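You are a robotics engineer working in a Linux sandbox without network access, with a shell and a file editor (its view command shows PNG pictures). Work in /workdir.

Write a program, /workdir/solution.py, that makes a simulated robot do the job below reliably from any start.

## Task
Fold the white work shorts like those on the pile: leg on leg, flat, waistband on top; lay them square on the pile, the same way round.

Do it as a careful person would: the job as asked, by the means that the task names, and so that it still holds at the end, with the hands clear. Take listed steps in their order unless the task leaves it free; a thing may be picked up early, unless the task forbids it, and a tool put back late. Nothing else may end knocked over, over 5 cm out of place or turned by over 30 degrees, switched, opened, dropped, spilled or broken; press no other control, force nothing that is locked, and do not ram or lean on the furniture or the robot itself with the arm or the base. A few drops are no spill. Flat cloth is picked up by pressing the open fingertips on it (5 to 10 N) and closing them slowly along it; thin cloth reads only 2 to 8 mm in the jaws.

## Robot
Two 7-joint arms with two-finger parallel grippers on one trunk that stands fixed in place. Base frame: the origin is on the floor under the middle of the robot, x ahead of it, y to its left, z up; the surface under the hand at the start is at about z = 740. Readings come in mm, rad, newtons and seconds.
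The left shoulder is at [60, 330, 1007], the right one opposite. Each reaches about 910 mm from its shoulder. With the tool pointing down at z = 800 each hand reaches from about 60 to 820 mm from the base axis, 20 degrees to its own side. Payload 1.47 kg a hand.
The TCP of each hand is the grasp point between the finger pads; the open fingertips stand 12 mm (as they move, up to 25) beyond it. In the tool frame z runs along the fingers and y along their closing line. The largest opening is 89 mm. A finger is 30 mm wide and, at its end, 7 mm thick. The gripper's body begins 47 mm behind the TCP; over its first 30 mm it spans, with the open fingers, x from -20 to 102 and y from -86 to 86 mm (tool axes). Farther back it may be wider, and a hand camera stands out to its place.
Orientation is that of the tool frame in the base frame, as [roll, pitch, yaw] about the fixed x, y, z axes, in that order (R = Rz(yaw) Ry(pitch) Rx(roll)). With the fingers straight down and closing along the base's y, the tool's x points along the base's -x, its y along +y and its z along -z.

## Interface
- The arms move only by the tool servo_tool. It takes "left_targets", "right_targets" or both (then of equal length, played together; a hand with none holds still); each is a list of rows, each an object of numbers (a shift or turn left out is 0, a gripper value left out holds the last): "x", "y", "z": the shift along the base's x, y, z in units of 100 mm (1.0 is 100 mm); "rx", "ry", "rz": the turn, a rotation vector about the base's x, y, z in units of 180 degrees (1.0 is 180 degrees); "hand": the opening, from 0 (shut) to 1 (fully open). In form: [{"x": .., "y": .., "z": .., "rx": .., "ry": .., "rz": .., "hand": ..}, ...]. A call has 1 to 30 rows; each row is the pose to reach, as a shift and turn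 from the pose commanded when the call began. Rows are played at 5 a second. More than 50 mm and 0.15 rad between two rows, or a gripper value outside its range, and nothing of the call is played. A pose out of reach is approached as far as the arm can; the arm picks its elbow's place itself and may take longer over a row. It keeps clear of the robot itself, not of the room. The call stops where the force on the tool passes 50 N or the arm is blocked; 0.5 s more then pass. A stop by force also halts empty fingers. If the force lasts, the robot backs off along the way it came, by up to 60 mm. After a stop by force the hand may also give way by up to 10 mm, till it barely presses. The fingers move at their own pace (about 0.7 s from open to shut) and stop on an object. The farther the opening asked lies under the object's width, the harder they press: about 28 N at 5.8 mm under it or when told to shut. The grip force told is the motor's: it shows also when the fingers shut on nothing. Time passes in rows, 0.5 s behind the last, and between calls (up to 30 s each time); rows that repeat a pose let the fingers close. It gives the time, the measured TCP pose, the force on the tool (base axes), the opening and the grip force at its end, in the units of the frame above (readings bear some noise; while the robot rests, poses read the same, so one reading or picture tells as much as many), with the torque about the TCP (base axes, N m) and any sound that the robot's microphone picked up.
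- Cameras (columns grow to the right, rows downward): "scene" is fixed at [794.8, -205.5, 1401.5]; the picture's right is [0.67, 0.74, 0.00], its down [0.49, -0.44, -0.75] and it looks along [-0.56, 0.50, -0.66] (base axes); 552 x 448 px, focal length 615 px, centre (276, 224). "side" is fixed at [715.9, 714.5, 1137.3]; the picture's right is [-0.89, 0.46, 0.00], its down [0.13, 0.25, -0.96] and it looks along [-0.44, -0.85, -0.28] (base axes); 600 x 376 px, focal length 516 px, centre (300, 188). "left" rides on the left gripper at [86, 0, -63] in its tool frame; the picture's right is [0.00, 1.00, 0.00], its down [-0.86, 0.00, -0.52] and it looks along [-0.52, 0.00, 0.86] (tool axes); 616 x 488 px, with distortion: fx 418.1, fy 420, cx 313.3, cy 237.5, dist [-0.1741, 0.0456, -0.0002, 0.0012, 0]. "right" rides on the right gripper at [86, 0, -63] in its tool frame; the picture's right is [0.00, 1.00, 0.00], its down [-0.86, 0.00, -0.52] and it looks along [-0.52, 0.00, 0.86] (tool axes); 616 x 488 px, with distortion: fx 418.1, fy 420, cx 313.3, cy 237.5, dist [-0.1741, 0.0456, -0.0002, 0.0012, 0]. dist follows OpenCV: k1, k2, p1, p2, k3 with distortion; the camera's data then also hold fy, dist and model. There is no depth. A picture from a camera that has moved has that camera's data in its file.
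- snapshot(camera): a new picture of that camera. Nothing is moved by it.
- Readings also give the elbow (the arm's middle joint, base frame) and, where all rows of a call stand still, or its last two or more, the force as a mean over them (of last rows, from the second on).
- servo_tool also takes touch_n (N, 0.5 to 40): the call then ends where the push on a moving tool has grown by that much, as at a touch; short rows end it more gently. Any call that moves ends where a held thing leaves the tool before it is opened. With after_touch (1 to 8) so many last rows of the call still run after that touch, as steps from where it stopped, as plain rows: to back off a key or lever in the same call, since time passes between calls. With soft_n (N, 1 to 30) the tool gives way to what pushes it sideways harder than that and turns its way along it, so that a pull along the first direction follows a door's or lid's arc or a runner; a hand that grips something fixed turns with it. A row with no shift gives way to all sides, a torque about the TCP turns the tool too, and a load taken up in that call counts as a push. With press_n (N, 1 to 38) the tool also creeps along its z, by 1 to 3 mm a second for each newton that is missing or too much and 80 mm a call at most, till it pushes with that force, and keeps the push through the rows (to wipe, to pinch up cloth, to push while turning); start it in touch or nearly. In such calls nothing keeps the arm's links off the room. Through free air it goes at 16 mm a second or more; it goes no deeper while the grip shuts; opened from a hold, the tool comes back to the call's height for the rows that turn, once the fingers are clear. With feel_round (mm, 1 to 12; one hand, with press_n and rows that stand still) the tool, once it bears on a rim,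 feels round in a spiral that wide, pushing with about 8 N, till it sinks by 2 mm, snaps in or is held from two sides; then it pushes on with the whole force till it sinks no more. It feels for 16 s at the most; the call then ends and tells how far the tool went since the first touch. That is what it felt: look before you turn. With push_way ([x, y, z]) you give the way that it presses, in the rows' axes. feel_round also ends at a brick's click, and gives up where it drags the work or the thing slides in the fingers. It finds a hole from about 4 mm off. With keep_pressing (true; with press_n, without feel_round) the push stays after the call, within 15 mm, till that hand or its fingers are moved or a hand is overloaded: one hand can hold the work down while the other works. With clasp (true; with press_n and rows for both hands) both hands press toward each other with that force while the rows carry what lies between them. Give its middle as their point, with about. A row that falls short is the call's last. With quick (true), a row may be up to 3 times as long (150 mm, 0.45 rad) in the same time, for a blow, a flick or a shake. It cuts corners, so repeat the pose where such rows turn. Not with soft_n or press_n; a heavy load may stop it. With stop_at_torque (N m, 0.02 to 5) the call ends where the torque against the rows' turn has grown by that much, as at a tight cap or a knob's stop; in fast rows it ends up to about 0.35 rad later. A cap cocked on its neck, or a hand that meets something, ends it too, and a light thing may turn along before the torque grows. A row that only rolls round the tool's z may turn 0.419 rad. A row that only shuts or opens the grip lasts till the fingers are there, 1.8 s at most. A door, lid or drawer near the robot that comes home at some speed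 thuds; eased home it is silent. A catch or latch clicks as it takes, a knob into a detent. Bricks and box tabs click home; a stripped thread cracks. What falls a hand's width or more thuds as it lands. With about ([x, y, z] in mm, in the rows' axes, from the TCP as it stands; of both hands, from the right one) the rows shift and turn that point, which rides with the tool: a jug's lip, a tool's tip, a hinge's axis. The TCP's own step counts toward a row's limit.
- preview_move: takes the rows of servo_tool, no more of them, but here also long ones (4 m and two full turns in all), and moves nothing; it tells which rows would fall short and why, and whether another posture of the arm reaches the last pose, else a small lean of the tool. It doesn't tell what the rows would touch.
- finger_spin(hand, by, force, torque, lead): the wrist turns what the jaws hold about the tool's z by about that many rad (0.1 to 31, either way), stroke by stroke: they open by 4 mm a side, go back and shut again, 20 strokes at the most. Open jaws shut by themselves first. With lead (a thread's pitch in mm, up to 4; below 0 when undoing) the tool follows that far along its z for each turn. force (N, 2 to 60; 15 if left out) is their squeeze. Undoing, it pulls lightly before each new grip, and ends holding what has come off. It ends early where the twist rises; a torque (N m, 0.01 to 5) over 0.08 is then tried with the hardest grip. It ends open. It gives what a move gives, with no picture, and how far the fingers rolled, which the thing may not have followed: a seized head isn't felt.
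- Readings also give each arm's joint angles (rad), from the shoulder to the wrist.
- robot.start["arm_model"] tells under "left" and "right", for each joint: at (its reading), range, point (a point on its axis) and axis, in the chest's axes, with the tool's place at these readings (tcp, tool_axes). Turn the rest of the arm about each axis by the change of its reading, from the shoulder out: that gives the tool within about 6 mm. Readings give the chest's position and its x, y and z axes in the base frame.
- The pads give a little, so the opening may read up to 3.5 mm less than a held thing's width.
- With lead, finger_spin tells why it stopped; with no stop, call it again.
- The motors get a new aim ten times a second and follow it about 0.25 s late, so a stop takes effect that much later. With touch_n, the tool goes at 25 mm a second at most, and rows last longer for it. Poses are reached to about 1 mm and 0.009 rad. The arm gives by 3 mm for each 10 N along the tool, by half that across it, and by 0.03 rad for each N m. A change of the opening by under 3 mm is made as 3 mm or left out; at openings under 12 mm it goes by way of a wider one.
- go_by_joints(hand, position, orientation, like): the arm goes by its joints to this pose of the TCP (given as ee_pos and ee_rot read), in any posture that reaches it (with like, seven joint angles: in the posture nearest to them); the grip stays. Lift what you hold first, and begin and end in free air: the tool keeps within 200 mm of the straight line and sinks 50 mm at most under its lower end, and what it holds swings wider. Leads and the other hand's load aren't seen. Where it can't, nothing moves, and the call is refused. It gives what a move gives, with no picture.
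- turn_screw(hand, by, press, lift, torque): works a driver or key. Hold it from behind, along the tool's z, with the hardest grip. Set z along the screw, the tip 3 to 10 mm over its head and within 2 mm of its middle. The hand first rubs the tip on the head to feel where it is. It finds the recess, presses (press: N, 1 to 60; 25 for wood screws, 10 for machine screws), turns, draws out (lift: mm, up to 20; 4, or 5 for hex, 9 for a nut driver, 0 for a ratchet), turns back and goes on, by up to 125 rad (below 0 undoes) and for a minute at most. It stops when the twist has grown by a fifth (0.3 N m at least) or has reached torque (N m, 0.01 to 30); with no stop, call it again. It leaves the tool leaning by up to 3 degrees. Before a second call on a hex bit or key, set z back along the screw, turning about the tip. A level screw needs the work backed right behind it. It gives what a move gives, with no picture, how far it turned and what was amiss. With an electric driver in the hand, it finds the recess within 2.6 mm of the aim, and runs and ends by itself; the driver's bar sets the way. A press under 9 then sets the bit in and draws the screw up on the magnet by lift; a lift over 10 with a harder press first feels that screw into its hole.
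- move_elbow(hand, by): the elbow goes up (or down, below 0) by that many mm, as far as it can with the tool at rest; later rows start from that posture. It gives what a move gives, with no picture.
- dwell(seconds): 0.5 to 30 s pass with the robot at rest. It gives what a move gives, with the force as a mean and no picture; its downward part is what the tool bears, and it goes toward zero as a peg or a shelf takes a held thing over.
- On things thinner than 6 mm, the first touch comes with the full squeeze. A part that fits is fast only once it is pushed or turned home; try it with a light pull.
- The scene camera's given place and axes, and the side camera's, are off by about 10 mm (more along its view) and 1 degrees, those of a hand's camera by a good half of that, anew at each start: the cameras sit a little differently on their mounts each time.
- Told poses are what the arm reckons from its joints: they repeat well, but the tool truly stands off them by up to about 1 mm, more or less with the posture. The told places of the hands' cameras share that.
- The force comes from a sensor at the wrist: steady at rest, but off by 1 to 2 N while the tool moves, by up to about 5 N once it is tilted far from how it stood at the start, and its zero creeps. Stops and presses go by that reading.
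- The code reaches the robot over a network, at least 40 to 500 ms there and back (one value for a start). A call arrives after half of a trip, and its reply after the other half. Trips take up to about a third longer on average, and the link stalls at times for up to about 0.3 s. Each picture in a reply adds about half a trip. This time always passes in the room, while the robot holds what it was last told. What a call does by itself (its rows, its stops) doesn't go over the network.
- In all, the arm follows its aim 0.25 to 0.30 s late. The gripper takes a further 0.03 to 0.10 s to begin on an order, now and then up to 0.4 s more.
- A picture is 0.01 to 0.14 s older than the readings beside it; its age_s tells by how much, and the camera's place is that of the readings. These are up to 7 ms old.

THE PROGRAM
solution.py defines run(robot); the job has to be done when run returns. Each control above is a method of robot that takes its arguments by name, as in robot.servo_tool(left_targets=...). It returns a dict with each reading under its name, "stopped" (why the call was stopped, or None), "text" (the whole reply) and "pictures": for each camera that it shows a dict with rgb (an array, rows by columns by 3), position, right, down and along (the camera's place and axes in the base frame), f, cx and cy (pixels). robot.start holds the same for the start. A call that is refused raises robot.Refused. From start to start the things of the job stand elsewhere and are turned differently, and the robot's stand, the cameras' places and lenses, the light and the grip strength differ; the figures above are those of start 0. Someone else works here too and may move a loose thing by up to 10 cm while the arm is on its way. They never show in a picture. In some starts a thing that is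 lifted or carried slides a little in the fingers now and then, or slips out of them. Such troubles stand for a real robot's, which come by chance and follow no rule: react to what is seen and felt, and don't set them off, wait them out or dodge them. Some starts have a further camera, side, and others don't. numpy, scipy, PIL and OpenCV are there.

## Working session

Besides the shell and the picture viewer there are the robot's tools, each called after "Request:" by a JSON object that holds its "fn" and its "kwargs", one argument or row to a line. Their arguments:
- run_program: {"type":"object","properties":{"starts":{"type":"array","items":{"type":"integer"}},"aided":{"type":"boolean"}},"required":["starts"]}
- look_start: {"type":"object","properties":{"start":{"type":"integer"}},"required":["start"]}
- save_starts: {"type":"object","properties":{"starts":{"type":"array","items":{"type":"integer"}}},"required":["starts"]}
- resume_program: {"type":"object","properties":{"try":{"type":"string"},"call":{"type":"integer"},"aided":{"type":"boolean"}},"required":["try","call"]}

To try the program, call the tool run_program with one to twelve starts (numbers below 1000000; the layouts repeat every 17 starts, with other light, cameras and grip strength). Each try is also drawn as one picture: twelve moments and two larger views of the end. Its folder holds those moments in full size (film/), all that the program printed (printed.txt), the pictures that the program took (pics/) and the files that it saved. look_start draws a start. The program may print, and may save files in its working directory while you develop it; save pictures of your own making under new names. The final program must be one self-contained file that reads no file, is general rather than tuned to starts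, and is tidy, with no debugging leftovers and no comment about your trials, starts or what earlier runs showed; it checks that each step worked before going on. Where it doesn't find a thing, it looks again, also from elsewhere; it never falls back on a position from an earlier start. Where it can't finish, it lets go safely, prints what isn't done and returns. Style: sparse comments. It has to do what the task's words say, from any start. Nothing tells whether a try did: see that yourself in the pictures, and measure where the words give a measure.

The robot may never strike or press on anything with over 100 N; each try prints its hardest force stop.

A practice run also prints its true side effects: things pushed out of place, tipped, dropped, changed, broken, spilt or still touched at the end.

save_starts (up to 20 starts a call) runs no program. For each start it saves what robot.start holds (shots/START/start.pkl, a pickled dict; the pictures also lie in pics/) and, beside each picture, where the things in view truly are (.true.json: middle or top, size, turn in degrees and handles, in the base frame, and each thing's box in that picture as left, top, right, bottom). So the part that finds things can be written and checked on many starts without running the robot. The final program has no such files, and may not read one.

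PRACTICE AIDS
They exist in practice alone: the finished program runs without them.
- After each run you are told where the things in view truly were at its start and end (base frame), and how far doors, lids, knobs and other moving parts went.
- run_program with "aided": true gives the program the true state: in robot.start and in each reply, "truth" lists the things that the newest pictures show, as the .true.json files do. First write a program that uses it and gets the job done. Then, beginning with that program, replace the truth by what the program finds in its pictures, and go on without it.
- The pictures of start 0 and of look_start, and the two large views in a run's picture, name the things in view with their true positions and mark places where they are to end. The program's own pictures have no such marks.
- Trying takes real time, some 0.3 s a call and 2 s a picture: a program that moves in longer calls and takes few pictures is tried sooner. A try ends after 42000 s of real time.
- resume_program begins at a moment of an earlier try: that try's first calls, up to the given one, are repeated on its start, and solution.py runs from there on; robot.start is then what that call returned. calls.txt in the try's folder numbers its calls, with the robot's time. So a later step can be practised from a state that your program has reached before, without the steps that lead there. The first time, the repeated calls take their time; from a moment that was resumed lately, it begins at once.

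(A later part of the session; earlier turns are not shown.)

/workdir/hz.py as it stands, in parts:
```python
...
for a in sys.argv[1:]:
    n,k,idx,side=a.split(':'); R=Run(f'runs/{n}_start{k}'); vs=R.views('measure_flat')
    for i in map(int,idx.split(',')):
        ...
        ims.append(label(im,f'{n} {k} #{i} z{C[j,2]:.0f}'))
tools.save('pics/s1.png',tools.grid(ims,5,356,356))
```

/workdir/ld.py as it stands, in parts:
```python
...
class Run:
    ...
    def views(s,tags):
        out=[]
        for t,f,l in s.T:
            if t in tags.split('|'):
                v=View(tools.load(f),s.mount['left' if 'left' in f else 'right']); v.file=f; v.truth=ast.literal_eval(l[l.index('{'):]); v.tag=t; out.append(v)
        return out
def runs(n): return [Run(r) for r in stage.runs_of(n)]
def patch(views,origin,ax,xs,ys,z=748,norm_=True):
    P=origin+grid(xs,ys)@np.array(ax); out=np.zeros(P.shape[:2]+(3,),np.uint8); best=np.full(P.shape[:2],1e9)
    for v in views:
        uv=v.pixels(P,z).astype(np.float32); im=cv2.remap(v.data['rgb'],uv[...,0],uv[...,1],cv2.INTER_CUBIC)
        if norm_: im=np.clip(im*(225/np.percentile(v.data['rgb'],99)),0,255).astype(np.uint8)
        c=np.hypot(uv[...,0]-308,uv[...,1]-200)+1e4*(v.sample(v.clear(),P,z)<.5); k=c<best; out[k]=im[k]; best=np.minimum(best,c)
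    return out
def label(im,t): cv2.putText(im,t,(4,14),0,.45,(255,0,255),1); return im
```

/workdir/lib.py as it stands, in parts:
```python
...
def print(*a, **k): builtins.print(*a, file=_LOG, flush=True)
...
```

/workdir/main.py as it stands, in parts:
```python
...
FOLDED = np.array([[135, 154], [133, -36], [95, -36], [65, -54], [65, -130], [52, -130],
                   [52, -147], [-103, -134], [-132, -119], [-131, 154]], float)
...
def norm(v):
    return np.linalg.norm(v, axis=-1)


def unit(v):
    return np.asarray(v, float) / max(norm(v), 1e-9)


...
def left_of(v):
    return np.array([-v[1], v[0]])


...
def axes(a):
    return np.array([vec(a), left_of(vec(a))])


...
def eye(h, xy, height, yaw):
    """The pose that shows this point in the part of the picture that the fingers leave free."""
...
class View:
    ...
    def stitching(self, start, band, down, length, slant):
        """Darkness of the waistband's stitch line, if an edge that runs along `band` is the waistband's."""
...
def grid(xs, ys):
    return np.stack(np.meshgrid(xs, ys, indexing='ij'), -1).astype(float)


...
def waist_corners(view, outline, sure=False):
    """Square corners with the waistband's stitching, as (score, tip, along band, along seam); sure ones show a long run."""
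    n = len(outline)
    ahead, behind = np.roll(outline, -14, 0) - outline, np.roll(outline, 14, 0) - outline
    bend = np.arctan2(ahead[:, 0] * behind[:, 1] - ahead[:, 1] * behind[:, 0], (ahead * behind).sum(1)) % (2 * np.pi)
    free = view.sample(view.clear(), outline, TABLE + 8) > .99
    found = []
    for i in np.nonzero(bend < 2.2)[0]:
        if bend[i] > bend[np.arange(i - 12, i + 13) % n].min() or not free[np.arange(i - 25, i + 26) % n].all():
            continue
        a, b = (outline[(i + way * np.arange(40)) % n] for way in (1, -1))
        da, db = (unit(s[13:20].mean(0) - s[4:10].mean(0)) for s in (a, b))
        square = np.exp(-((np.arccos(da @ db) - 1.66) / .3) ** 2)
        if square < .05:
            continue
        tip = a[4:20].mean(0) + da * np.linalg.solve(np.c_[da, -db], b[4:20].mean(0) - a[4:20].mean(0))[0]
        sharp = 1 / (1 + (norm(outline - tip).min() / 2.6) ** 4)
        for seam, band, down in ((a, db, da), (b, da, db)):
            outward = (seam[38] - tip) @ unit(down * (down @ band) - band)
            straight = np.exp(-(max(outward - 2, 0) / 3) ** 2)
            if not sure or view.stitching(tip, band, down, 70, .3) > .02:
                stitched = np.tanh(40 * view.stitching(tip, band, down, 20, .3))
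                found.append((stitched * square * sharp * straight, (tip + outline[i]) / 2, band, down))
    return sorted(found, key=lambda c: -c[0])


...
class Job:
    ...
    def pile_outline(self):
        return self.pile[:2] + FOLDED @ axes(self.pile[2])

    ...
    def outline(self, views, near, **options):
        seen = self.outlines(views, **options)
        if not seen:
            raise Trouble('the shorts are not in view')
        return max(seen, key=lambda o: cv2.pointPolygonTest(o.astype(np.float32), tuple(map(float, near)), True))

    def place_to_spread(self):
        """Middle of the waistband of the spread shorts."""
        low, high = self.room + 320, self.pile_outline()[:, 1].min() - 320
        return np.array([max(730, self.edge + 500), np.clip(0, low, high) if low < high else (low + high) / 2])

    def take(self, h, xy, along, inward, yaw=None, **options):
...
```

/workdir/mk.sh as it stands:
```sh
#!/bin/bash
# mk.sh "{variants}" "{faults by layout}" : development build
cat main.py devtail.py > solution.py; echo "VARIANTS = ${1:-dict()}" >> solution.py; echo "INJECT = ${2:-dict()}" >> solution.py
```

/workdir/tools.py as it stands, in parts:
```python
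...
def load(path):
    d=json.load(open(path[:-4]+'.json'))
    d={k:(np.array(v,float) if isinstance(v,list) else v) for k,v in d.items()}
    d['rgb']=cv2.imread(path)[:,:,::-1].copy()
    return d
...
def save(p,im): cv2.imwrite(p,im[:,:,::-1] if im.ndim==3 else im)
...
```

View /workdir/runs/014_start29/film.png

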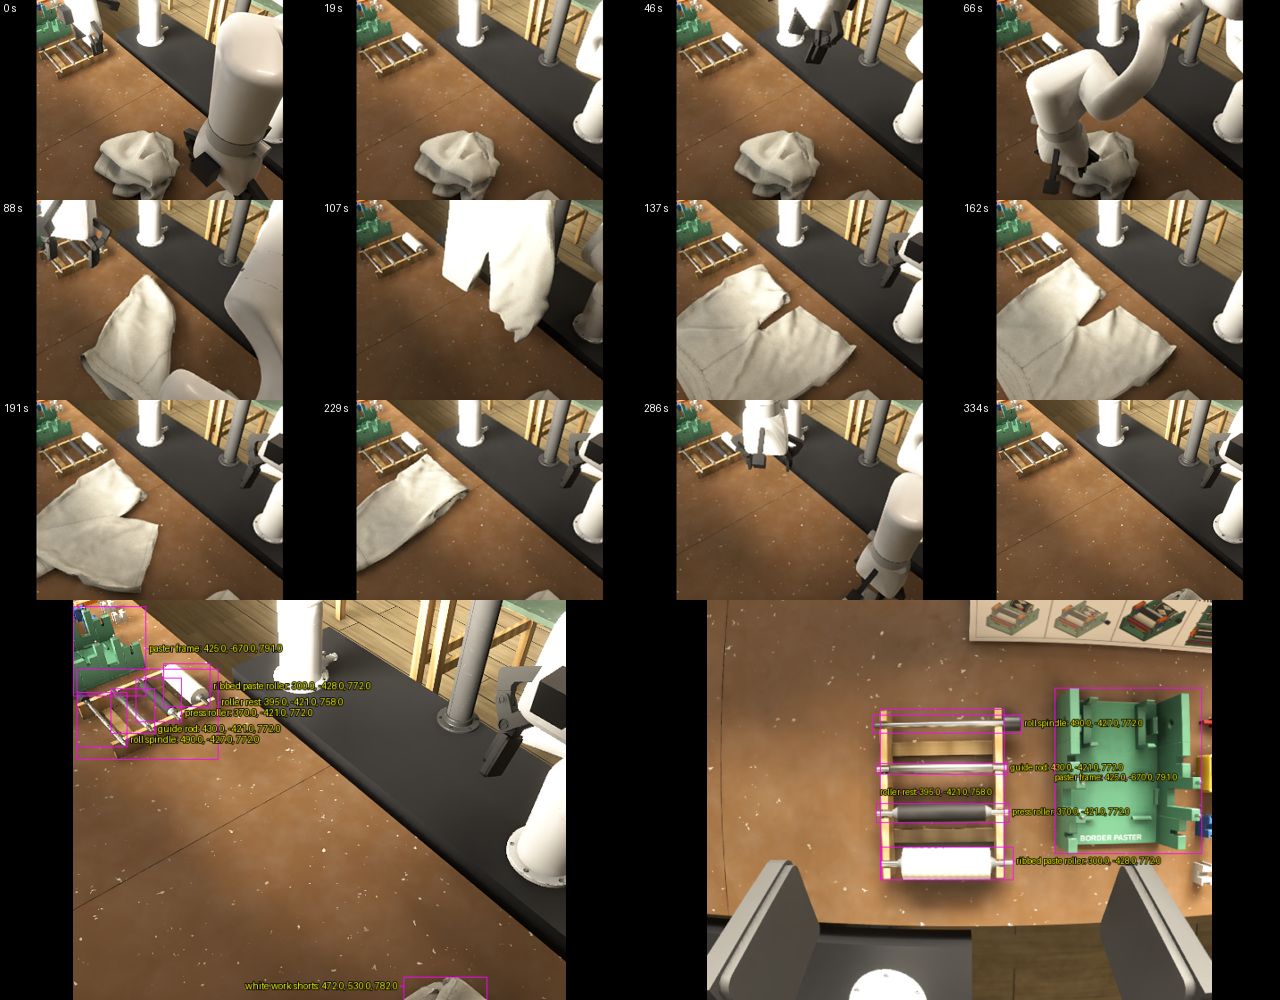

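```bash
cd /workdir; cat > /tmp/cl.py <<'E'
import json,glob,re,ast,sys,numpy as np
sys.path.insert(0,'/workdir')
from main import *
ys={}
for r in sorted(glob.glob('runs/01[234]_start*')):
    k=int(r.split('start')[-1])%17
    L=open(r+'/log.txt').read()
    m=re.findall(r'= lay_flat \{left: (\[.*?\]), right: (\[.*?\])\}',L)
    e=re.findall(r'= table_edge (.*)',L)
    if m: 
        a,b=map(ast.literal_eval,m[0]); ys.setdefault(k,[]).append((a[0],round((a[1]+b[1])/2),e[1]))
for k in range(17):
    T={}
    for f in glob.glob(f'shots/{k}/pics/*.true.json'):
        d=json.load(open(f))
        for t in (d if isinstance(d,list) else d.get('things',d)):
            T[t['name']+(str(t['centre'][2]) if 'folded' in t['name'] else '')]=t
    p=[t for n,t in T.items() if 'folded' in n]
    o=np.concatenate([np.array(t['centre'][:2])+FOLDED@axes(np.radians(t['yaw']+90)) for t in p]) if p else np.zeros((1,2))
    i=np.argsort(o[:,1])[:3]
    print(k,'pile low',o[i].round().astype(int).tolist(),'|',[(n[:6],t['centre'][:2]) for n,t in T.items() if 'shorts' not in n][:3],'|',ys.get(k,[])[-1:])
E
python3 /tmp/cl.py
```

```text
0 pile low [[556, 405], [568, 407], [413, 409]] | [('guide ', [430.0, -420.0]), ('press ', [370.0, -420.0]), ('roller', [395.0, -420.0])] | [(730.0, 28, '194.0')]
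1 pile low [[455, 376], [423, 382], [608, 406]] | [('guide ', [430.0, -470.0]), ('press ', [370.0, -470.0]), ('roller', [395.0, -470.0])] | [(730.0, 0, '194.0')]
2 pile low [[508, 448], [526, 460], [504, 462]] | [('guide ', [480.0, -420.0]), ('press ', [420.0, -420.0]), ('roller', [445.0, -420.0])] | [(744.0, 27, '244.0')]
3 pile low [[603, 150], [619, 164], [606, 166]] | [('press ', [420.0, -670.0]), ('ribbed', [350.0, -670.0]), ('guide ', [480.0, -670.0])] | [(746.0, -172, '246.0')]
4 pile low [[385, 349], [353, 355], [370, 359]] | [] | [(730.0, 0, '194.0')]
5 pile low [[498, 249], [511, 249], [512, 265]] | [] | [(746.0, -73, '246.0')]
6 pile low [[378, 240], [346, 245], [362, 251]] | [] | [(730.0, -80, '194.0')]
7 pile low [[531, 267], [499, 274], [518, 276]] | [] | [(744.0, -41, '244.0')]
8 pile low [[457, 501], [425, 505], [437, 514]] | [('guide ', [430.0, -320.0])] | [(730.0, 134, '192.0')]
9 pile low [[420, 334], [387, 338], [569, 377]] | [] | [(730.0, 0, '194.0')]
10 pile low [[513, 337], [531, 348], [511, 353]] | [('ribbed', [350.0, -420.0]), ('press ', [420.0, -420.0]), ('guide ', [480.0, -420.0])] | [(746.0, 21, '246.0')]
11 pile low [[0, 0]] | [('ribbed', [400.0, -720.0]), ('press ', [470.0, -720.0]), ('guide ', [530.0, -720.0])] | [(796.0, -151, '296.0')]
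12 pile low [[526, 361], [542, 365], [386, 370]] | [('press ', [370.0, -420.0]), ('guide ', [430.0, -420.0])] | [(730.0, 27, '192.0')]
13 pile low [[653, 185], [637, 189], [667, 201]] | [] | [(846.0, -132, '346.0')]
14 pile low [[0, 0]] | [] | [(744.0, -7, '244.0')]
15 pile low [[528, 450], [545, 454], [542, 467]] | [] | [(746.0, 131, '246.0')]
16 pile low [[476, 546], [444, 552], [460, 556]] | [('ribbed', [400.0, -320.0]), ('press ', [470.0, -320.0]), ('guide ', [530.0, -320.0])] | []
```

```bash
cd /workdir; for r in runs/01[2]_start* runs/014_start* runs/011_start*; do echo -n "$(basename $r) L$(( ${r##*start} % 17 )) "; grep -h 'fold_leg_on_leg/flip servo' $r/log.txt | sed 's/.*| \([lr] \[[^]]*\]\).*/\1/' | tr '\n' ' '; grep -h '= lay_flat' $r/log.txt | tail -1 | cut -c11-; echo; done | grep -v '^$' | sort -k2,2V
```

```text
011_start34 L0 l [732, -123, 782] l [291, -275, 784]  {left: [730.0, 208.02], right: [730.0, -155.41]}
014_start0 L0  {left: [730.0, 211.37], right: [730.0, -155.71]}
012_start35 L1 r [737, -174, 782] r [287, -300, 782]  {left: [730.0, 187.19], right: [730.0, -187.19]}
012_start36 L2  {left: [744.0, 199.16], right: [744.0, -145.96]}
014_start36 L2 l [748, -121, 781] l [312, -268, 784]  {left: [744.0, 217.09], right: [744.0, -163.5]}
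011_start37 L3 r [755, -320, 785] r [295, -415, 785]  {left: [746.0, 11.52], right: [746.0, -348.97]}
012_start54 L3 r [757, -315, 784] r [307, -473, 782]  {left: [746.0, 9.47], right: [746.0, -352.55]}
012_start71 L3 r [752, -327, 782] r [298, -447, 783]  {left: [744.0, 8.74], right: [744.0, -351.45]}
014_start3 L3 r [755, -327, 784] r [296, -469, 782]  {left: [746.0, 5.04], right: [746.0, -350.03]}
011_start38 L4 
012_start55 L4 
014_start38 L4 r [742, -161, 783] r [290, -276, 782]  {left: [730.0, 185.07], right: [730.0, -185.07]}
011_start39 L5 r [756, -234, 782] r [306, -371, 782]  {left: [744.0, 115.21], right: [744.0, -260.38]}
014_start5 L5 r [768, -215, 781] r [314, -349, 782]  {left: [746.0, 112.52], right: [746.0, -257.79]}
011_start23 L6 r [740, -236, 784] r [281, -361, 782]  {left: [730.0, 101.9], right: [730.0, -262.58]}
011_start24 L7 r [758, -202, 784] r [302, -330, 782]  {left: [746.0, 153.23], right: [746.0, -232.35]}
012_start41 L7 r [757, -199, 784] r [298, -317, 782]  {left: [744.0, 147.18], right: [744.0, -228.39]}
014_start7 L7 r [746, -202, 782] r [298, -337, 782]  {left: [744.0, 142.0], right: [744.0, -223.05]}
012_start42 L8 l [737, -24, 781] l [294, -171, 783]  {left: [730.0, 320.8], right: [730.0, -58.37]}
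014_start8 L8 l [725, -12, 782] l [275, -122, 783]  {left: [730.0, 322.26], right: [730.0, -53.74]}
011_start43 L9 r [742, -160, 782] r [292, -306, 782] l [726, -148, 780] l [279, -288, 785]  {left: [730.0, 188.4], right: [730.0, -188.4]}
012_start44 L10  {left: [746.0, 207.91], right: [746.0, -163.59]}
014_start10 L10 r [761, -148, 783] r [313, -302, 783]  {left: [746.0, 208.25], right: [746.0, -167.09]}
011_start45 L11  {left: [796.0, 50.49], right: [796.0, -354.03]}
012_start62 L11 r [802, -300, 782] r [359, -445, 782]  {left: [796.0, 23.65], right: [796.0, -325.69]}
012_start79 L11 r [801, -306, 782] r [348, -413, 782]  {left: [796.0, 28.76], right: [796.0, -330.75]}
011_start29 L12 l [722, -134, 782] l [298, -274, 784]  {left: [730.0, 207.05], right: [730.0, -153.12]}
014_start29 L12 r [752, -142, 782] r [303, -304, 782]  {left: [730.0, 214.33], right: [730.0, -159.88]}
011_start30 L13 r [853, -288, 783] r [401, -422, 782]  {left: [844.0, 63.12], right: [844.0, -326.73]}
012_start47 L13 r [857, -299, 783] r [403, -415, 782]  {left: [846.0, 53.27], right: [846.0, -318.96]}
014_start13 L13 r [852, -288, 787] r [430, -394, 782]  {left: [846.0, 55.17], right: [846.0, -318.67]}
011_start31 L14 r [755, -168, 784] r [309, -308, 782]  {left: [744.0, 182.87], right: [744.0, -198.9]}
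014_start31 L14 r [755, -180, 783] r [305, -311, 782]  {left: [744.0, 182.13], right: [744.0, -196.48]}
012_start49 L15 l [754, -27, 785] l [296, -156, 783]  {left: [746.0, 324.11], right: [746.0, -58.96]}
014_start49 L15 l [759, -32, 782] l [303, -161, 783]  {left: [746.0, 320.23], right: [746.0, -58.5]}
011_start50 L16 l [799, -18, 783] l [345, -140, 783]  {left: [794.0, 320.58], right: [794.0, -52.08]}
```

```bash
cd /workdir; for k in 31 10 3 13; do echo == $k; grep -B1 '   !' runs/014_start$k/log.txt | cut -c1-250; done; grep -n 'waist_corners\|snap take_second' runs/014_start31/log.txt | cut -c1-330
```

```text
== 31
55 take_second_corner/trail move_ t 117.2 real 1472 | l [593, 309, 880] [1.12, -0.24, -0.44] F0.5 w2.9 e[245, 388, 1233] q[-0.4, 0.5, 0.3, 1.6, 0.3, 1.3, 0.9]
   ! left hand out of reach, approached as far as the arm can: row 1
--
63 take_second_corner/trail move_ t 141.2 real 2047 | l [592, 309, 880] [0.27, -0.24, -0.44] F0.9 w2.9 e[243, 400, 1231] q[-0.5, 0.6, 0.4, 1.6, 0.2, 1.3, 0.1]
   ! left hand out of reach, approached as far as the arm can: row 1
== 10
58 spread/lay_flat move_ t 101.4 real 1439 | l [592, 372, 879] [1.13, -0.24, -0.44] F1.3 w2.8 e[245, 424, 1221] q[-0.6, 0.6, 0.5, 1.5, 0.1, 1.4, 0.9]
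   ! left hand out of reach, approached as far as the arm can: row 1
== 3
114 spread/smooth_leg move_ t 247.2 real 2846 | r [300, -402, 770] [-0.0, 0.0, -0.01] F10.6 w6.6 e[17, -368, 1299] q[0.2, -0.3, -0.6, 3.0, -0.4, 0.4, 0.0]
   ! right hand out of reach, approached as far as the arm can: row 1
== 13
165 fold_leg_on_leg/take servo t 336.1 real 4225 | r [818, 60, 777] [-0.01, 0.78, -0.01] F1.4 w48.8 e[312, -178, 963] q[0.6, 1.6, -0.3, 0.4, -0.3, 0.6, 0.9]
   ! right hand out of reach, approached as far as the arm can: row 6 (row 6: the arm is stretched; short by 5.0 mm and 0.0 rad)
38:= waist_corners [[0.31, [614.95, -19.38], [-0.9, -0.43], [-0.4, 0.92]], [0.05, [372.56, -50.2], [1.0, -0.06], [-0.03, 1.0]], [0.0, [614.95, -19.38], [-0.4, 0.92], [-0.9, -0.43]], [0.0, [372.56, -50.2], [-0.03, 1.0], [1.0, -0.06]]]
42:= waist_corners [[0.85, [612.49, -18.66], [-0.89, -0.46], [-0.35, 0.93]], [0.19, [593.36, 86.88], [-0.29, -0.96], [-0.87, 0.49]], [0.0, [593.36, 86.88], [-0.87, 0.49], [-0.29, -0.96]], [0.0, [612.49, -18.66], [-0.35, 0.93], [-0.89, -0.46]]]
47:= waist_corners [[0.0, [525.42, 85.68], [0.65, 0.76], [0.94, -0.33]], [0.0, [525.42, 85.68], [0.94, -0.33], [0.65, 0.76]]]
52:= waist_corners [[0.89, [613.12, -17.46], [-0.86, -0.5], [-0.4, 0.92]], [0.16, [592.97, 87.8], [-0.23, -0.97], [-0.88, 0.47]], [0.02, [613.12, -17.46], [-0.4, 0.92], [-0.86, -0.5]], [0.0, [592.97, 87.8], [-0.88, 0.47], [-0.23, -0.97]]]
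68:snap take_second_corner ('right',) {'own_corners': [[407.0, 26.0, 741.0], [241.0, -119.0, 665.0], [561.0, -14.0, 776.0], [596.0, 284.0, 855.0]], 'neck': [591.0, 122.0, 747.0], 'lies_open': 0.41, 'top_z': 876.0, 'corners': [[191.0, -116.0, 696.0], [240.0, -150.0, 730.0], [585.0, -1.0, 742.0], [589.0, 303.0, 865.0]], 'pile': [(
69:= waist_corners [[0.87, [597.88, 310.87], [0.0, -1.0], [-1.0, 0.0]]]
77:snap take_second_corner ('right',) {'own_corners': [[371.0, 30.0, 746.0], [248.0, -103.0, 668.0], [568.0, -18.0, 775.0], [601.0, 289.0, 851.0]], 'neck': [595.0, 125.0, 746.0], 'lies_open': 0.4, 'top_z': 878.0, 'corners': [[200.0, -114.0, 696.0], [239.0, -137.0, 732.0], [589.0, 0.0, 742.0], [589.0, 304.0, 849.0]], 'pile': [([5
78:= waist_corners []
88:snap take_second_corner ('right',) {'own_corners': [[408.0, 23.0, 741.0], [252.0, -83.0, 656.0], [560.0, -17.0, 774.0], [593.0, 282.0, 860.0]], 'neck': [592.0, 124.0, 752.0], 'lies_open': 0.4, 'top_z': 874.0, 'corners': [[201.0, -96.0, 680.0], [239.0, -123.0, 731.0], [581.0, 1.0, 742.0], [589.0, 303.0, 865.0]], 'pile': [([580
89:= waist_corners []
99:snap take_second_corner ('right',) {'own_corners': [[387.0, 26.0, 742.0], [256.0, -100.0, 666.0], [565.0, -22.0, 773.0], [601.0, 287.0, 855.0]], 'neck': [595.0, 123.0, 750.0], 'lies_open': 0.39, 'top_z': 877.0, 'corners': [[206.0, -57.0, 714.0], [243.0, -123.0, 723.0], [584.0, 0.0, 742.0], [592.0, 303.0, 848.0]], 'pile': [([5
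100:= waist_corners [[0.96, [606.02, 310.46], [-0.01, -1.0], [-1.0, 0.04]], [0.11, [573.08, -35.42], [0.25, 0.97], [-0.99, -0.16]]]
```

```bash
cd /workdir; python3 - <<'E'
from ld import *
R=Run('runs/014_start31')
vs=R.views('take_second_corner')
ims=[]
for v in vs:
    im=patch([v],np.array([0,0.]),np.eye(2),np.arange(720,200,-1.2),np.arange(360,-200,-1.2))
    ims.append(label(im,v.file[-14:]))
tools.save('pics/s1.png',tools.grid(ims,4,ims[0].shape[1],ims[0].shape[0]))
E
```

```text
(no output)
```

View /workdir/pics/s1.png

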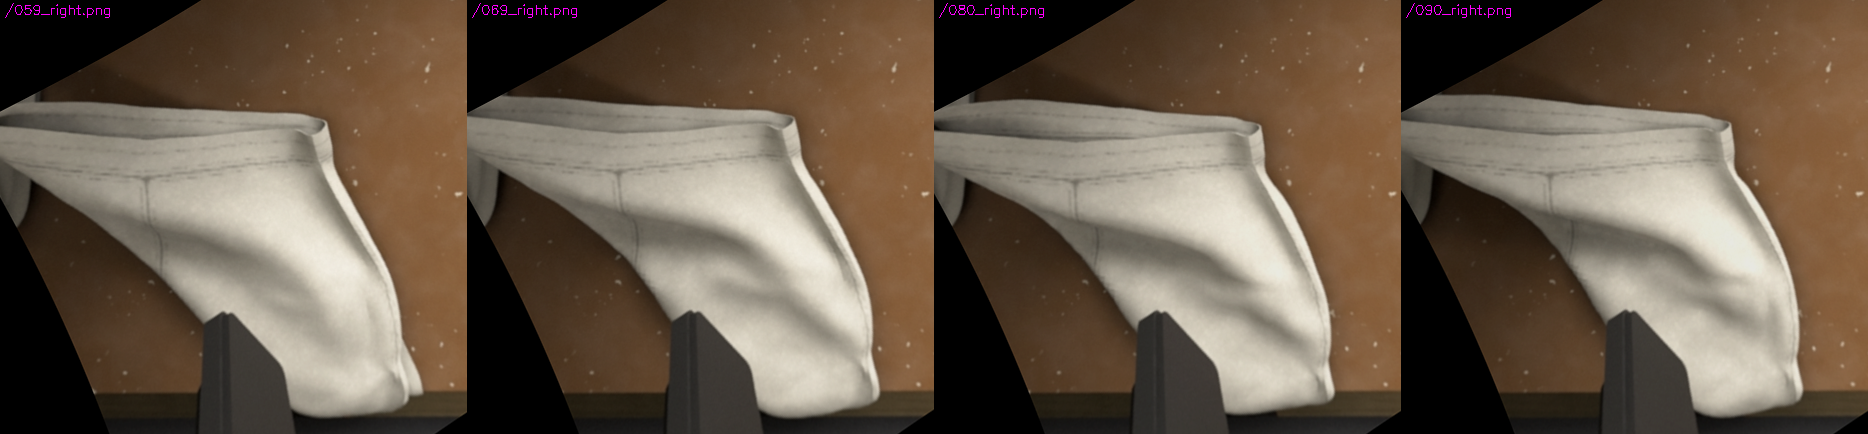

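```bash
cd /workdir; cat > /tmp/s2.py <<'E'
import sys; sys.path.insert(0,'/workdir')
from ld import *
for n in ('011','012','013','014'):
  for R in runs(n):
    vs=R.views('take_second_corner')
    for i,v in enumerate(vs):
        if 'own_corners' not in v.truth: continue
        oc=np.array(v.truth['own_corners'])
        g=oc[2:][np.argmax(oc[2:,2])]; w=oc[2:][np.argmin(oc[2:,2])]
        grip=g[:2]+(0,22)
        try: o=R.job.outline([v],w[:2])
        except Trouble: continue
        out=[]
        for score,tip,band,seam in waist_corners(v,o):
            if 240<norm(grip-tip)<390 and band@unit(grip-tip)>.5 and seam@left_of(band)>0:
                out.append((round(score,2),round(v.stitching(tip,band,seam,70,.3),3),int(norm(tip-w[:2]))))
        ok=any(s>.03 and t>.02 for s,t,d in out)
        if not ok: print(n,R.k,i,'wz',int(w[2]),out)
E
python3 /tmp/s2.py 2>&1 | sed 's/np.float64//g'
```

```text
011 30 1 wz 741 [((0.03), (0.001), 333)]
011 30 2 wz 741 []
011 30 3 wz 741 []
011 30 4 wz 744 [((0.26), (0.002), 260)]
011 30 5 wz 745 [((0.12), (0.003), 262)]
011 31 1 wz 743 [((0.11), (0.002), 135)]
011 31 2 wz 741 [((0.16), (0.007), 54), ((0.03), (0.001), 125)]
011 31 3 wz 742 []
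011 31 4 wz 742 []
011 31 5 wz 742 []
011 34 1 wz 743 [((0.0), (0.0), 592)]
011 34 2 wz 741 []
011 34 3 wz 741 [((0.01), (0.002), 612)]
011 34 4 wz 759 []
011 34 5 wz 758 []
011 34 6 wz 762 []
011 37 0 wz 764 []
011 38 1 wz 747 [((0.02), (0.003), 244)]
011 38 2 wz 744 []
011 38 3 wz 744 []
011 38 4 wz 746 []
011 38 5 wz 745 []
011 38 6 wz 745 []
011 43 1 wz 757 []
011 43 2 wz 777 []
011 45 0 wz 765 [((0.0), (0.052), 5)]
011 45 1 wz 741 []
011 45 2 wz 741 [((0.08), (0.001), 112)]
011 45 3 wz 766 []
012 36 0 wz 813 [((0.18), (0.0), 209)]
012 36 1 wz 794 [((0.0), (0.002), 277)]
012 36 2 wz 790 [((0.76), (0.006), 265)]
012 36 4 wz 743 []
012 36 5 wz 774 [((0.1), (0.02), 227)]
012 36 6 wz 763 [((0.14), (0.001), 230)]
012 36 7 wz 781 [((0.03), (0.008), 246)]
012 36 8 wz 777 []
012 44 1 wz 745 []
012 44 2 wz 741 []
012 44 3 wz 741 []
012 44 4 wz 741 []
012 44 5 wz 763 [((0.37), (0.001), 340)]
012 44 6 wz 757 [((0.39), (0.001), 336)]
012 44 7 wz 755 [((0.63), (0.002), 342)]
012 44 8 wz 756 [((0.69), (0.001), 341)]
012 47 1 wz 749 []
012 47 2 wz 749 []
012 47 3 wz 741 []
012 47 4 wz 741 []
012 55 1 wz 762 []
012 62 1 wz 744 []
012 71 0 wz 781 []
012 71 1 wz 799 [((0.0), (0.025), 16)]
012 79 0 wz 787 []
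012 79 1 wz 766 []
013 10 0 wz 812 [((0.04), (0.002), 202)]
013 10 1 wz 799 [((0.36), (0.0), 242), ((0.0), (0.001), 269)]
013 10 2 wz 802 [((0.32), (0.005), 218)]
013 10 3 wz 810 [((0.79), (0.001), 181), ((0.02), (0.024), 199)]
014 10 0 wz 779 [((0.0), (0.008), 14)]
014 31 0 wz 776 []
014 31 1 wz 775 []
014 31 2 wz 774 []
```

```bash
cd /workdir; cat > /tmp/s3.py <<'E'
import sys; sys.path.insert(0,'/workdir')
from ld import *
ims=[]
for n,k,idx in (('011',37,[0]),('011',45,[0,3]),('012',71,[0,1]),('012',79,[0,1]),('014',10,[0]),('014',31,[0,1,2,3])):
    R=Run(f'runs/{n}_start{k}'); vs=R.views('take_second_corner')
    for j in idx:
        view=vs[j]; oc=np.array(view.truth['own_corners']); w=oc[2:][np.argmin(oc[2:,2])]
        outline=R.job.outline([view],w[:2]); n_=len(outline)
        ahead, behind = np.roll(outline, -14, 0) - outline, np.roll(outline, 14, 0) - outline
        bend = np.arctan2(ahead[:, 0] * behind[:, 1] - ahead[:, 1] * behind[:, 0], (ahead * behind).sum(1)) % (2 * np.pi)
        near=np.nonzero(norm(outline-w[:2])<45)[0]
        im=patch([view],w[:2],np.eye(2),np.arange(80,-100,-.5),np.arange(120,-80,-.5))
        for p in outline[norm(outline-w[:2])<70][::3]: cv2.circle(im,(int((120-p[1]+w[1])*2),int((80-p[0]+w[0])*2)),1,(0,255,0),-1)
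        cv2.circle(im,(240,160),4,(255,0,0),-1)
        ims.append(label(im,f'{n}_{k} {j} z{w[2]}'))
        if not len(near): print(n,k,j,'none'); continue
        i=near[np.argmin(bend[near])]
        a, b = (outline[(i + way * np.arange(40)) % n_] for way in (1, -1))
        da, db = (unit(s[13:20].mean(0) - s[4:10].mean(0)) for s in (a, b))
        tip = a[4:20].mean(0) + da * np.linalg.solve(np.c_[da, -db], b[4:20].mean(0) - a[4:20].mean(0))[0]
        print(n,k,j,'bend %.2f ang %.2f round %.1f'%(bend[i],np.arccos(da@db),norm(outline-tip).min()),'st',[round(float(view.stitching(tip,x,y,L,.3)),3) for x,y in ((da,db),) for L in (20,70)],'d',(tip-w[:2]).round())
tools.save('pics/s1.png',tools.grid(ims,4,ims[0].shape[1],ims[0].shape[0]))
E
python3 /tmp/s3.py
```

```text
011 37 0 none
011 45 0 bend 2.03 ang 1.84 round 2.1 st [0.026, 0.052] d [ 4. -6.]
011 45 3 bend 1.81 ang 1.82 round 0.3 st [0.01, 0.013] d [-0. 41.]
012 71 0 none
012 71 1 bend 1.90 ang 2.11 round 0.4 st [0.031, 0.026] d [ -4. -16.]
012 79 0 bend 2.48 ang 2.27 round 2.0 st [0.006, 0.006] d [ -8. -21.]
012 79 1 bend 3.00 ang 2.97 round 0.6 st [0.001, 0.001] d [38. 11.]
014 10 0 bend 0.88 ang 1.07 round 0.5 st [0.025, 0.009] d [ 11. -15.]
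014 31 0 bend 2.21 ang 2.07 round 1.1 st [0.035, 0.024] d [ 15. -17.]
014 31 1 bend 2.24 ang 2.06 round 1.5 st [0.03, 0.021] d [ 13. -14.]
014 31 2 bend 2.23 ang 2.00 round 1.9 st [0.02, 0.017] d [ 12. -15.]
014 31 3 bend 2.12 ang 1.98 round 1.0 st [0.009, 0.021] d [  9. -13.]
```

View /workdir/pics/s1.png

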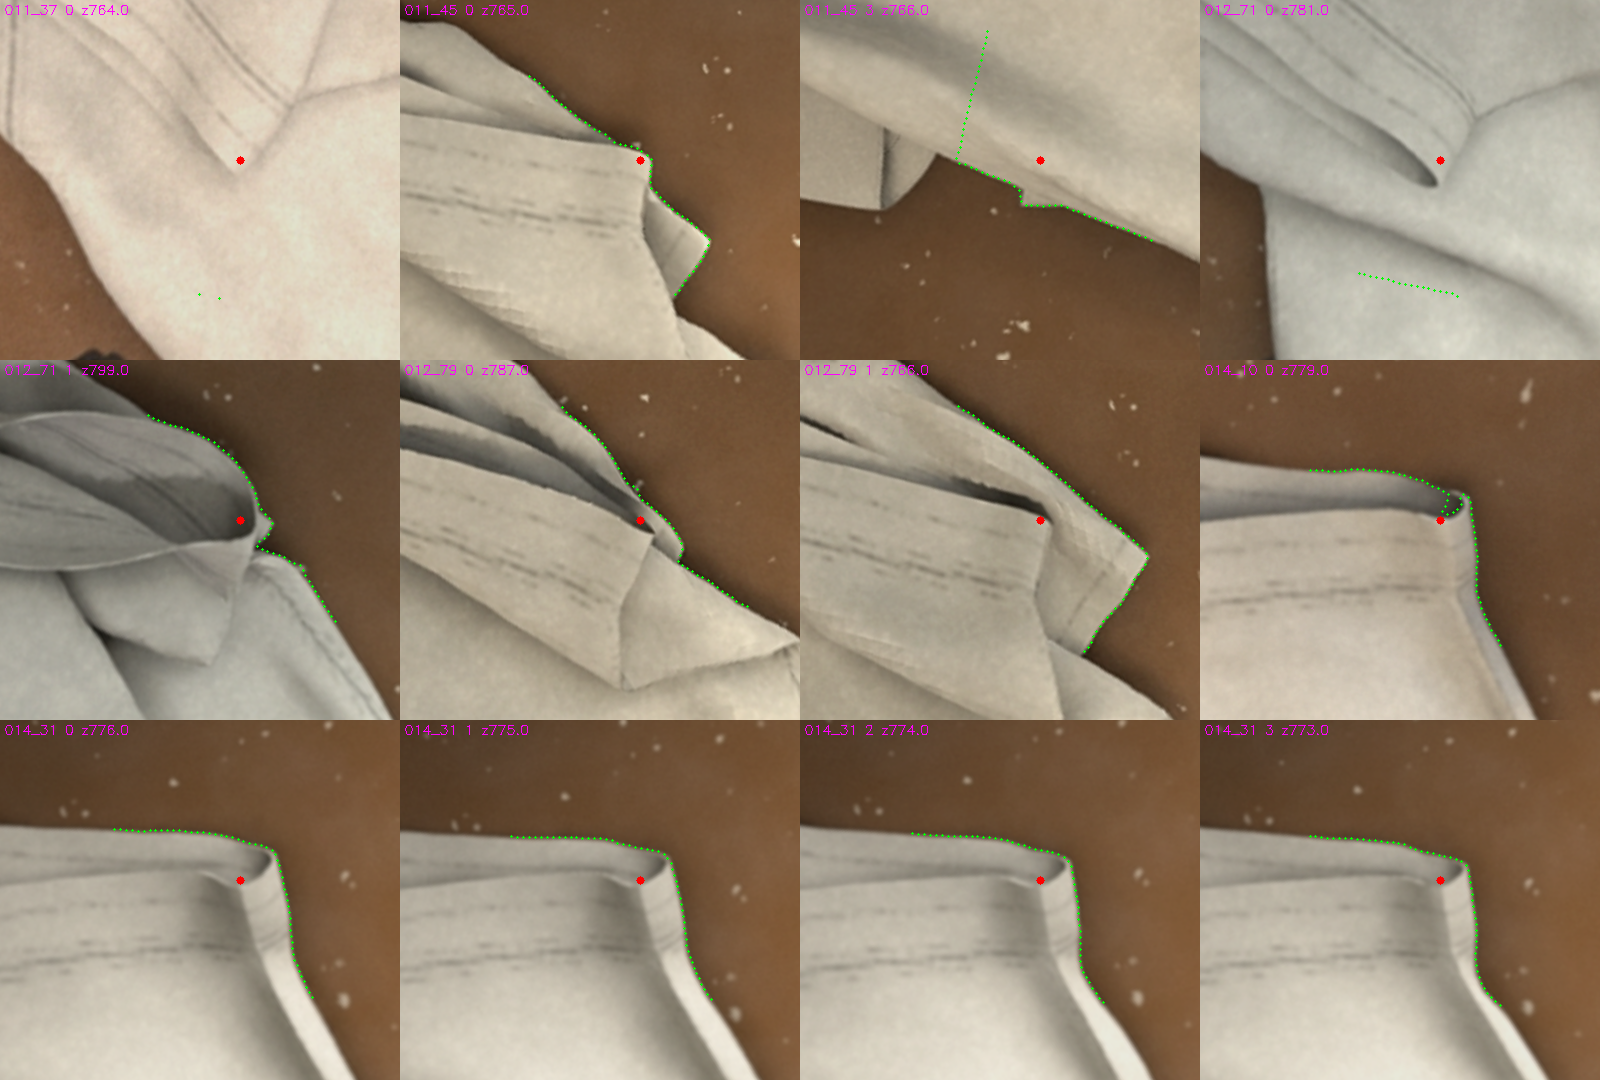

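```bash
cd /workdir; python3 - <<'E'
s=open('main.py').read()
a="""        low, high = self.room + 320, self.pile_outline()[:, 1].min() - 320
        return np.array([max(730, self.edge + 500), np.clip(0, low, high) if low < high else (low + high) / 2])
"""
b="""        low, high = self.room + 350, self.pile_outline()[:, 1].min() - 320
        return np.array([max(730, self.edge + 500), max(min(0, high), min(low, high + 35))])
"""
assert a in s; s=s.replace(a,b)
a="np.nonzero(bend < 2.2)[0]"; assert a in s; s=s.replace(a,"np.nonzero(bend < (2.35 if sure else 2.2))[0]")
open('main.py','w').write(s)
E
cat > /tmp/s2.py <<'E'
import sys; sys.path.insert(0,'/workdir')
from ld import *
good=0
for n in ('010','011','012','013','014'):
  for R in runs(n):
    vs=R.views('take_second_corner')
    for i,v in enumerate(vs):
        if 'own_corners' not in v.truth: continue
        oc=np.array(v.truth['own_corners'])
        g=oc[2:][np.argmax(oc[2:,2])]; w=oc[2:][np.argmin(oc[2:,2])]
        grip=g[:2]+(0,22)
        try: o=R.job.outline([v],w[:2])
        except Trouble: continue
        out=[(round(float(score),2),int(norm(tip-w[:2]))) for score,tip,band,seam in waist_corners(v,o,sure=True) if score>.03 and 240<norm(grip-tip)<390 and band@unit(grip-tip)>.5 and seam@left_of(band)>0]
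        if out and (out[0][1]>20 or R.k==31): print(n,R.k,i,'wz',int(w[2]),out)
        elif out: good+=1
print('good',good)
E
python3 /tmp/s2.py; python3 -m pyflakes main.py 2>&1 | head; awk '{ if (length($0)>130) print NR": "length($0) }' main.py
```

```text
011 30 6 wz 744 [(0.17, 375)]
011 31 0 wz 766 [(0.23, 8)]
011 38 6 wz 745 [(0.11, 33)]
012 36 3 wz 807 [(0.05, 215)]
014 7 0 wz 774 [(0.22, 23)]
014 31 0 wz 776 [(0.13, 22)]
014 31 1 wz 775 [(0.13, 18)]
014 31 3 wz 773 [(0.11, 15)]
good 43
python3.13: No module named pyflakes
```

```bash
cd /workdir; cp main.py main_015.py; cp main.py solution.py; python3 - <<'E'
import ast,re,collections
s=open('solution.py').read(); t=ast.parse(s)
words=collections.Counter(re.findall(r'[A-Za-z_]\w*',s))
names=set()
for n in ast.walk(t):
    if isinstance(n,(ast.FunctionDef,ast.ClassDef)):
        names.add(n.name)
        if isinstance(n,ast.FunctionDef):
            loads={x.id for x in ast.walk(n) if isinstance(x,ast.Name) and isinstance(x.ctx,ast.Load)}
            st={x.id for x in ast.walk(n) if isinstance(x,ast.Name) and isinstance(x.ctx,ast.Store)}|{a.arg for a in n.args.args}
            u=st-loads-{'_','self'}
            if u: print(n.name,u)
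    if isinstance(n,ast.alias): names.add(n.asname or n.name)
for n in t.body:
    if isinstance(n,ast.Assign): names|={x.id for g in n.targets for x in ast.walk(g) if isinstance(x,ast.Name)}
print([n for n in names if words[n]<2])
E
cat dry2.py | head -50; wc -l solution.py
```

```text
[]
import sys, runpy, numpy as np, tools, dry, ld, itertools
for k in map(int,sys.argv[2:]):
    G=runpy.run_path('solution.py'); G=G['run'].__globals__
    R=ld.Run(f'runs/{sys.argv[1]}_start{k}'); P={}
    for t,f,l in R.T: P.setdefault(t,[]).append(f)
    P.setdefault('find_first_corner',P.get('take_first_corner')); P.setdefault('find_laid_corner',P['measure_flat'][:1]); P.setdefault('shake_out',P['find_first_corner']); P.setdefault('retake_waist',P['shake_out'][:2]+P['measure_flat'][:2]); P.setdefault('take_second_corner',P['measure_flat'][:1]); P.setdefault('take_waist',P['find_first_corner'][:1])
    last={t:(v[:2] if t in('measure_flat',) else v) for t,v in P.items()}; C={t:itertools.cycle(v) for t,v in last.items()}
    class D(dry.Dry):
        def snapshot(s,camera):
            if camera in ('side','scene'): return {}
            tag=G['_STACK'][-1]; f=next(C.get(tag,C['locate_pile']))
            if tag=='inspect':
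                p=np.array(s.cur['left_ee_pos']); f=min(P[tag],key=lambda f:np.linalg.norm(tools.load(f)['position']-p))
            return {'pictures':{camera:tools.load(f)},'text':'','stopped':None}
    G['run'](D(k%17)); print(''.join(l[:330].rstrip()+'\n' for l in open('log.txt') if l[0] in '=v' and 'waist_c' not in l and 'inspect' not in l and 'None' not in l and 'mount' not in l))
941 solution.py
```

```bash
cd /workdir; ./mk.sh "dict()" "{}" >/dev/null 2>&1; timeout 500 python3 dry2.py 014 29 2>&1 | cut -c1-200 | tail -25; cp main.py solution.py; cmp main.py solution.py && echo final-in-place
```

```text
= locate_shorts True
= retake_waist {left: -0.0, right: 0.0}
= lay_flat {left: [730.0, 259.23], right: [730.0, -144.77]}
= TROUBLE measure_flat a corner of the shorts is not where it was laid
= TROUBLE spread a corner of the shorts is not where it was laid
= TROUBLE fold a corner of the shorts is not where it was laid
= locate_shorts True
= TROUBLE retake_waist the waistband did not come free
= TROUBLE spread the waistband did not come free
= TROUBLE fold the waistband did not come free
= locate_shorts True
= TROUBLE retake_waist the waistband did not come free
= TROUBLE spread the waistband did not come free
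= TROUBLE fold the waistband did not come free
= locate_shorts True
= retake_waist {left: -0.0, right: 0.0}
= lay_flat {left: [730.0, 259.23], right: [730.0, -144.77]}
= TROUBLE measure_flat a corner of the shorts is not where it was laid
= TROUBLE spread a corner of the shorts is not where it was laid
= TROUBLE fold a corner of the shorts is not where it was laid
= locate_shorts True
= TROUBLE retake_waist the waistband did not come free
= TROUBLE spread the waistband did not come free
= TROUBLE fold the waistband did not come free

final-in-place
```

```bash
cd /workdir; ./mk.sh "dict()" "{}" >/dev/null 2>&1; timeout 500 python3 dry2.py 014 38 2>&1 | cut -c1-140 | tail -12; cp main.py solution.py; cmp main.py solution.py && echo final-in-place
```

```text
= find_first_corner [[599.17, 93.87], [-0.56, -0.83], [-0.77, 0.64]]
= take_first_corner 1.57
= take_second_corner -1.57
= take_waist {left: 1.57, right: -1.57}
= lay_flat {left: [730.0, 202.0], right: [730.0, -202.0]}
= measure_flat {waist: {left: [730.88, 181.98], right: [734.4, -191.21]}, frame: [[1.0, 0.01], [-0.01, 1.0]], top: [732.64, -4.61], hem: {le
= spread {waist: {left: [730.88, 181.98], right: [734.4, -191.21]}, frame: [[1.0, 0.01], [-0.01, 1.0]], top: [732.64, -4.61], hem: {left: [2
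= fold_leg_on_leg [498.97, -146.82]
= measure_half [[480.93, -0.35], [489.26, -278.47]]
= find_pile [[446.13, 503.96, 0.28], 0.99]
= overhang [6.82, 0.89, 6.69, -1.18]

final-in-place
```

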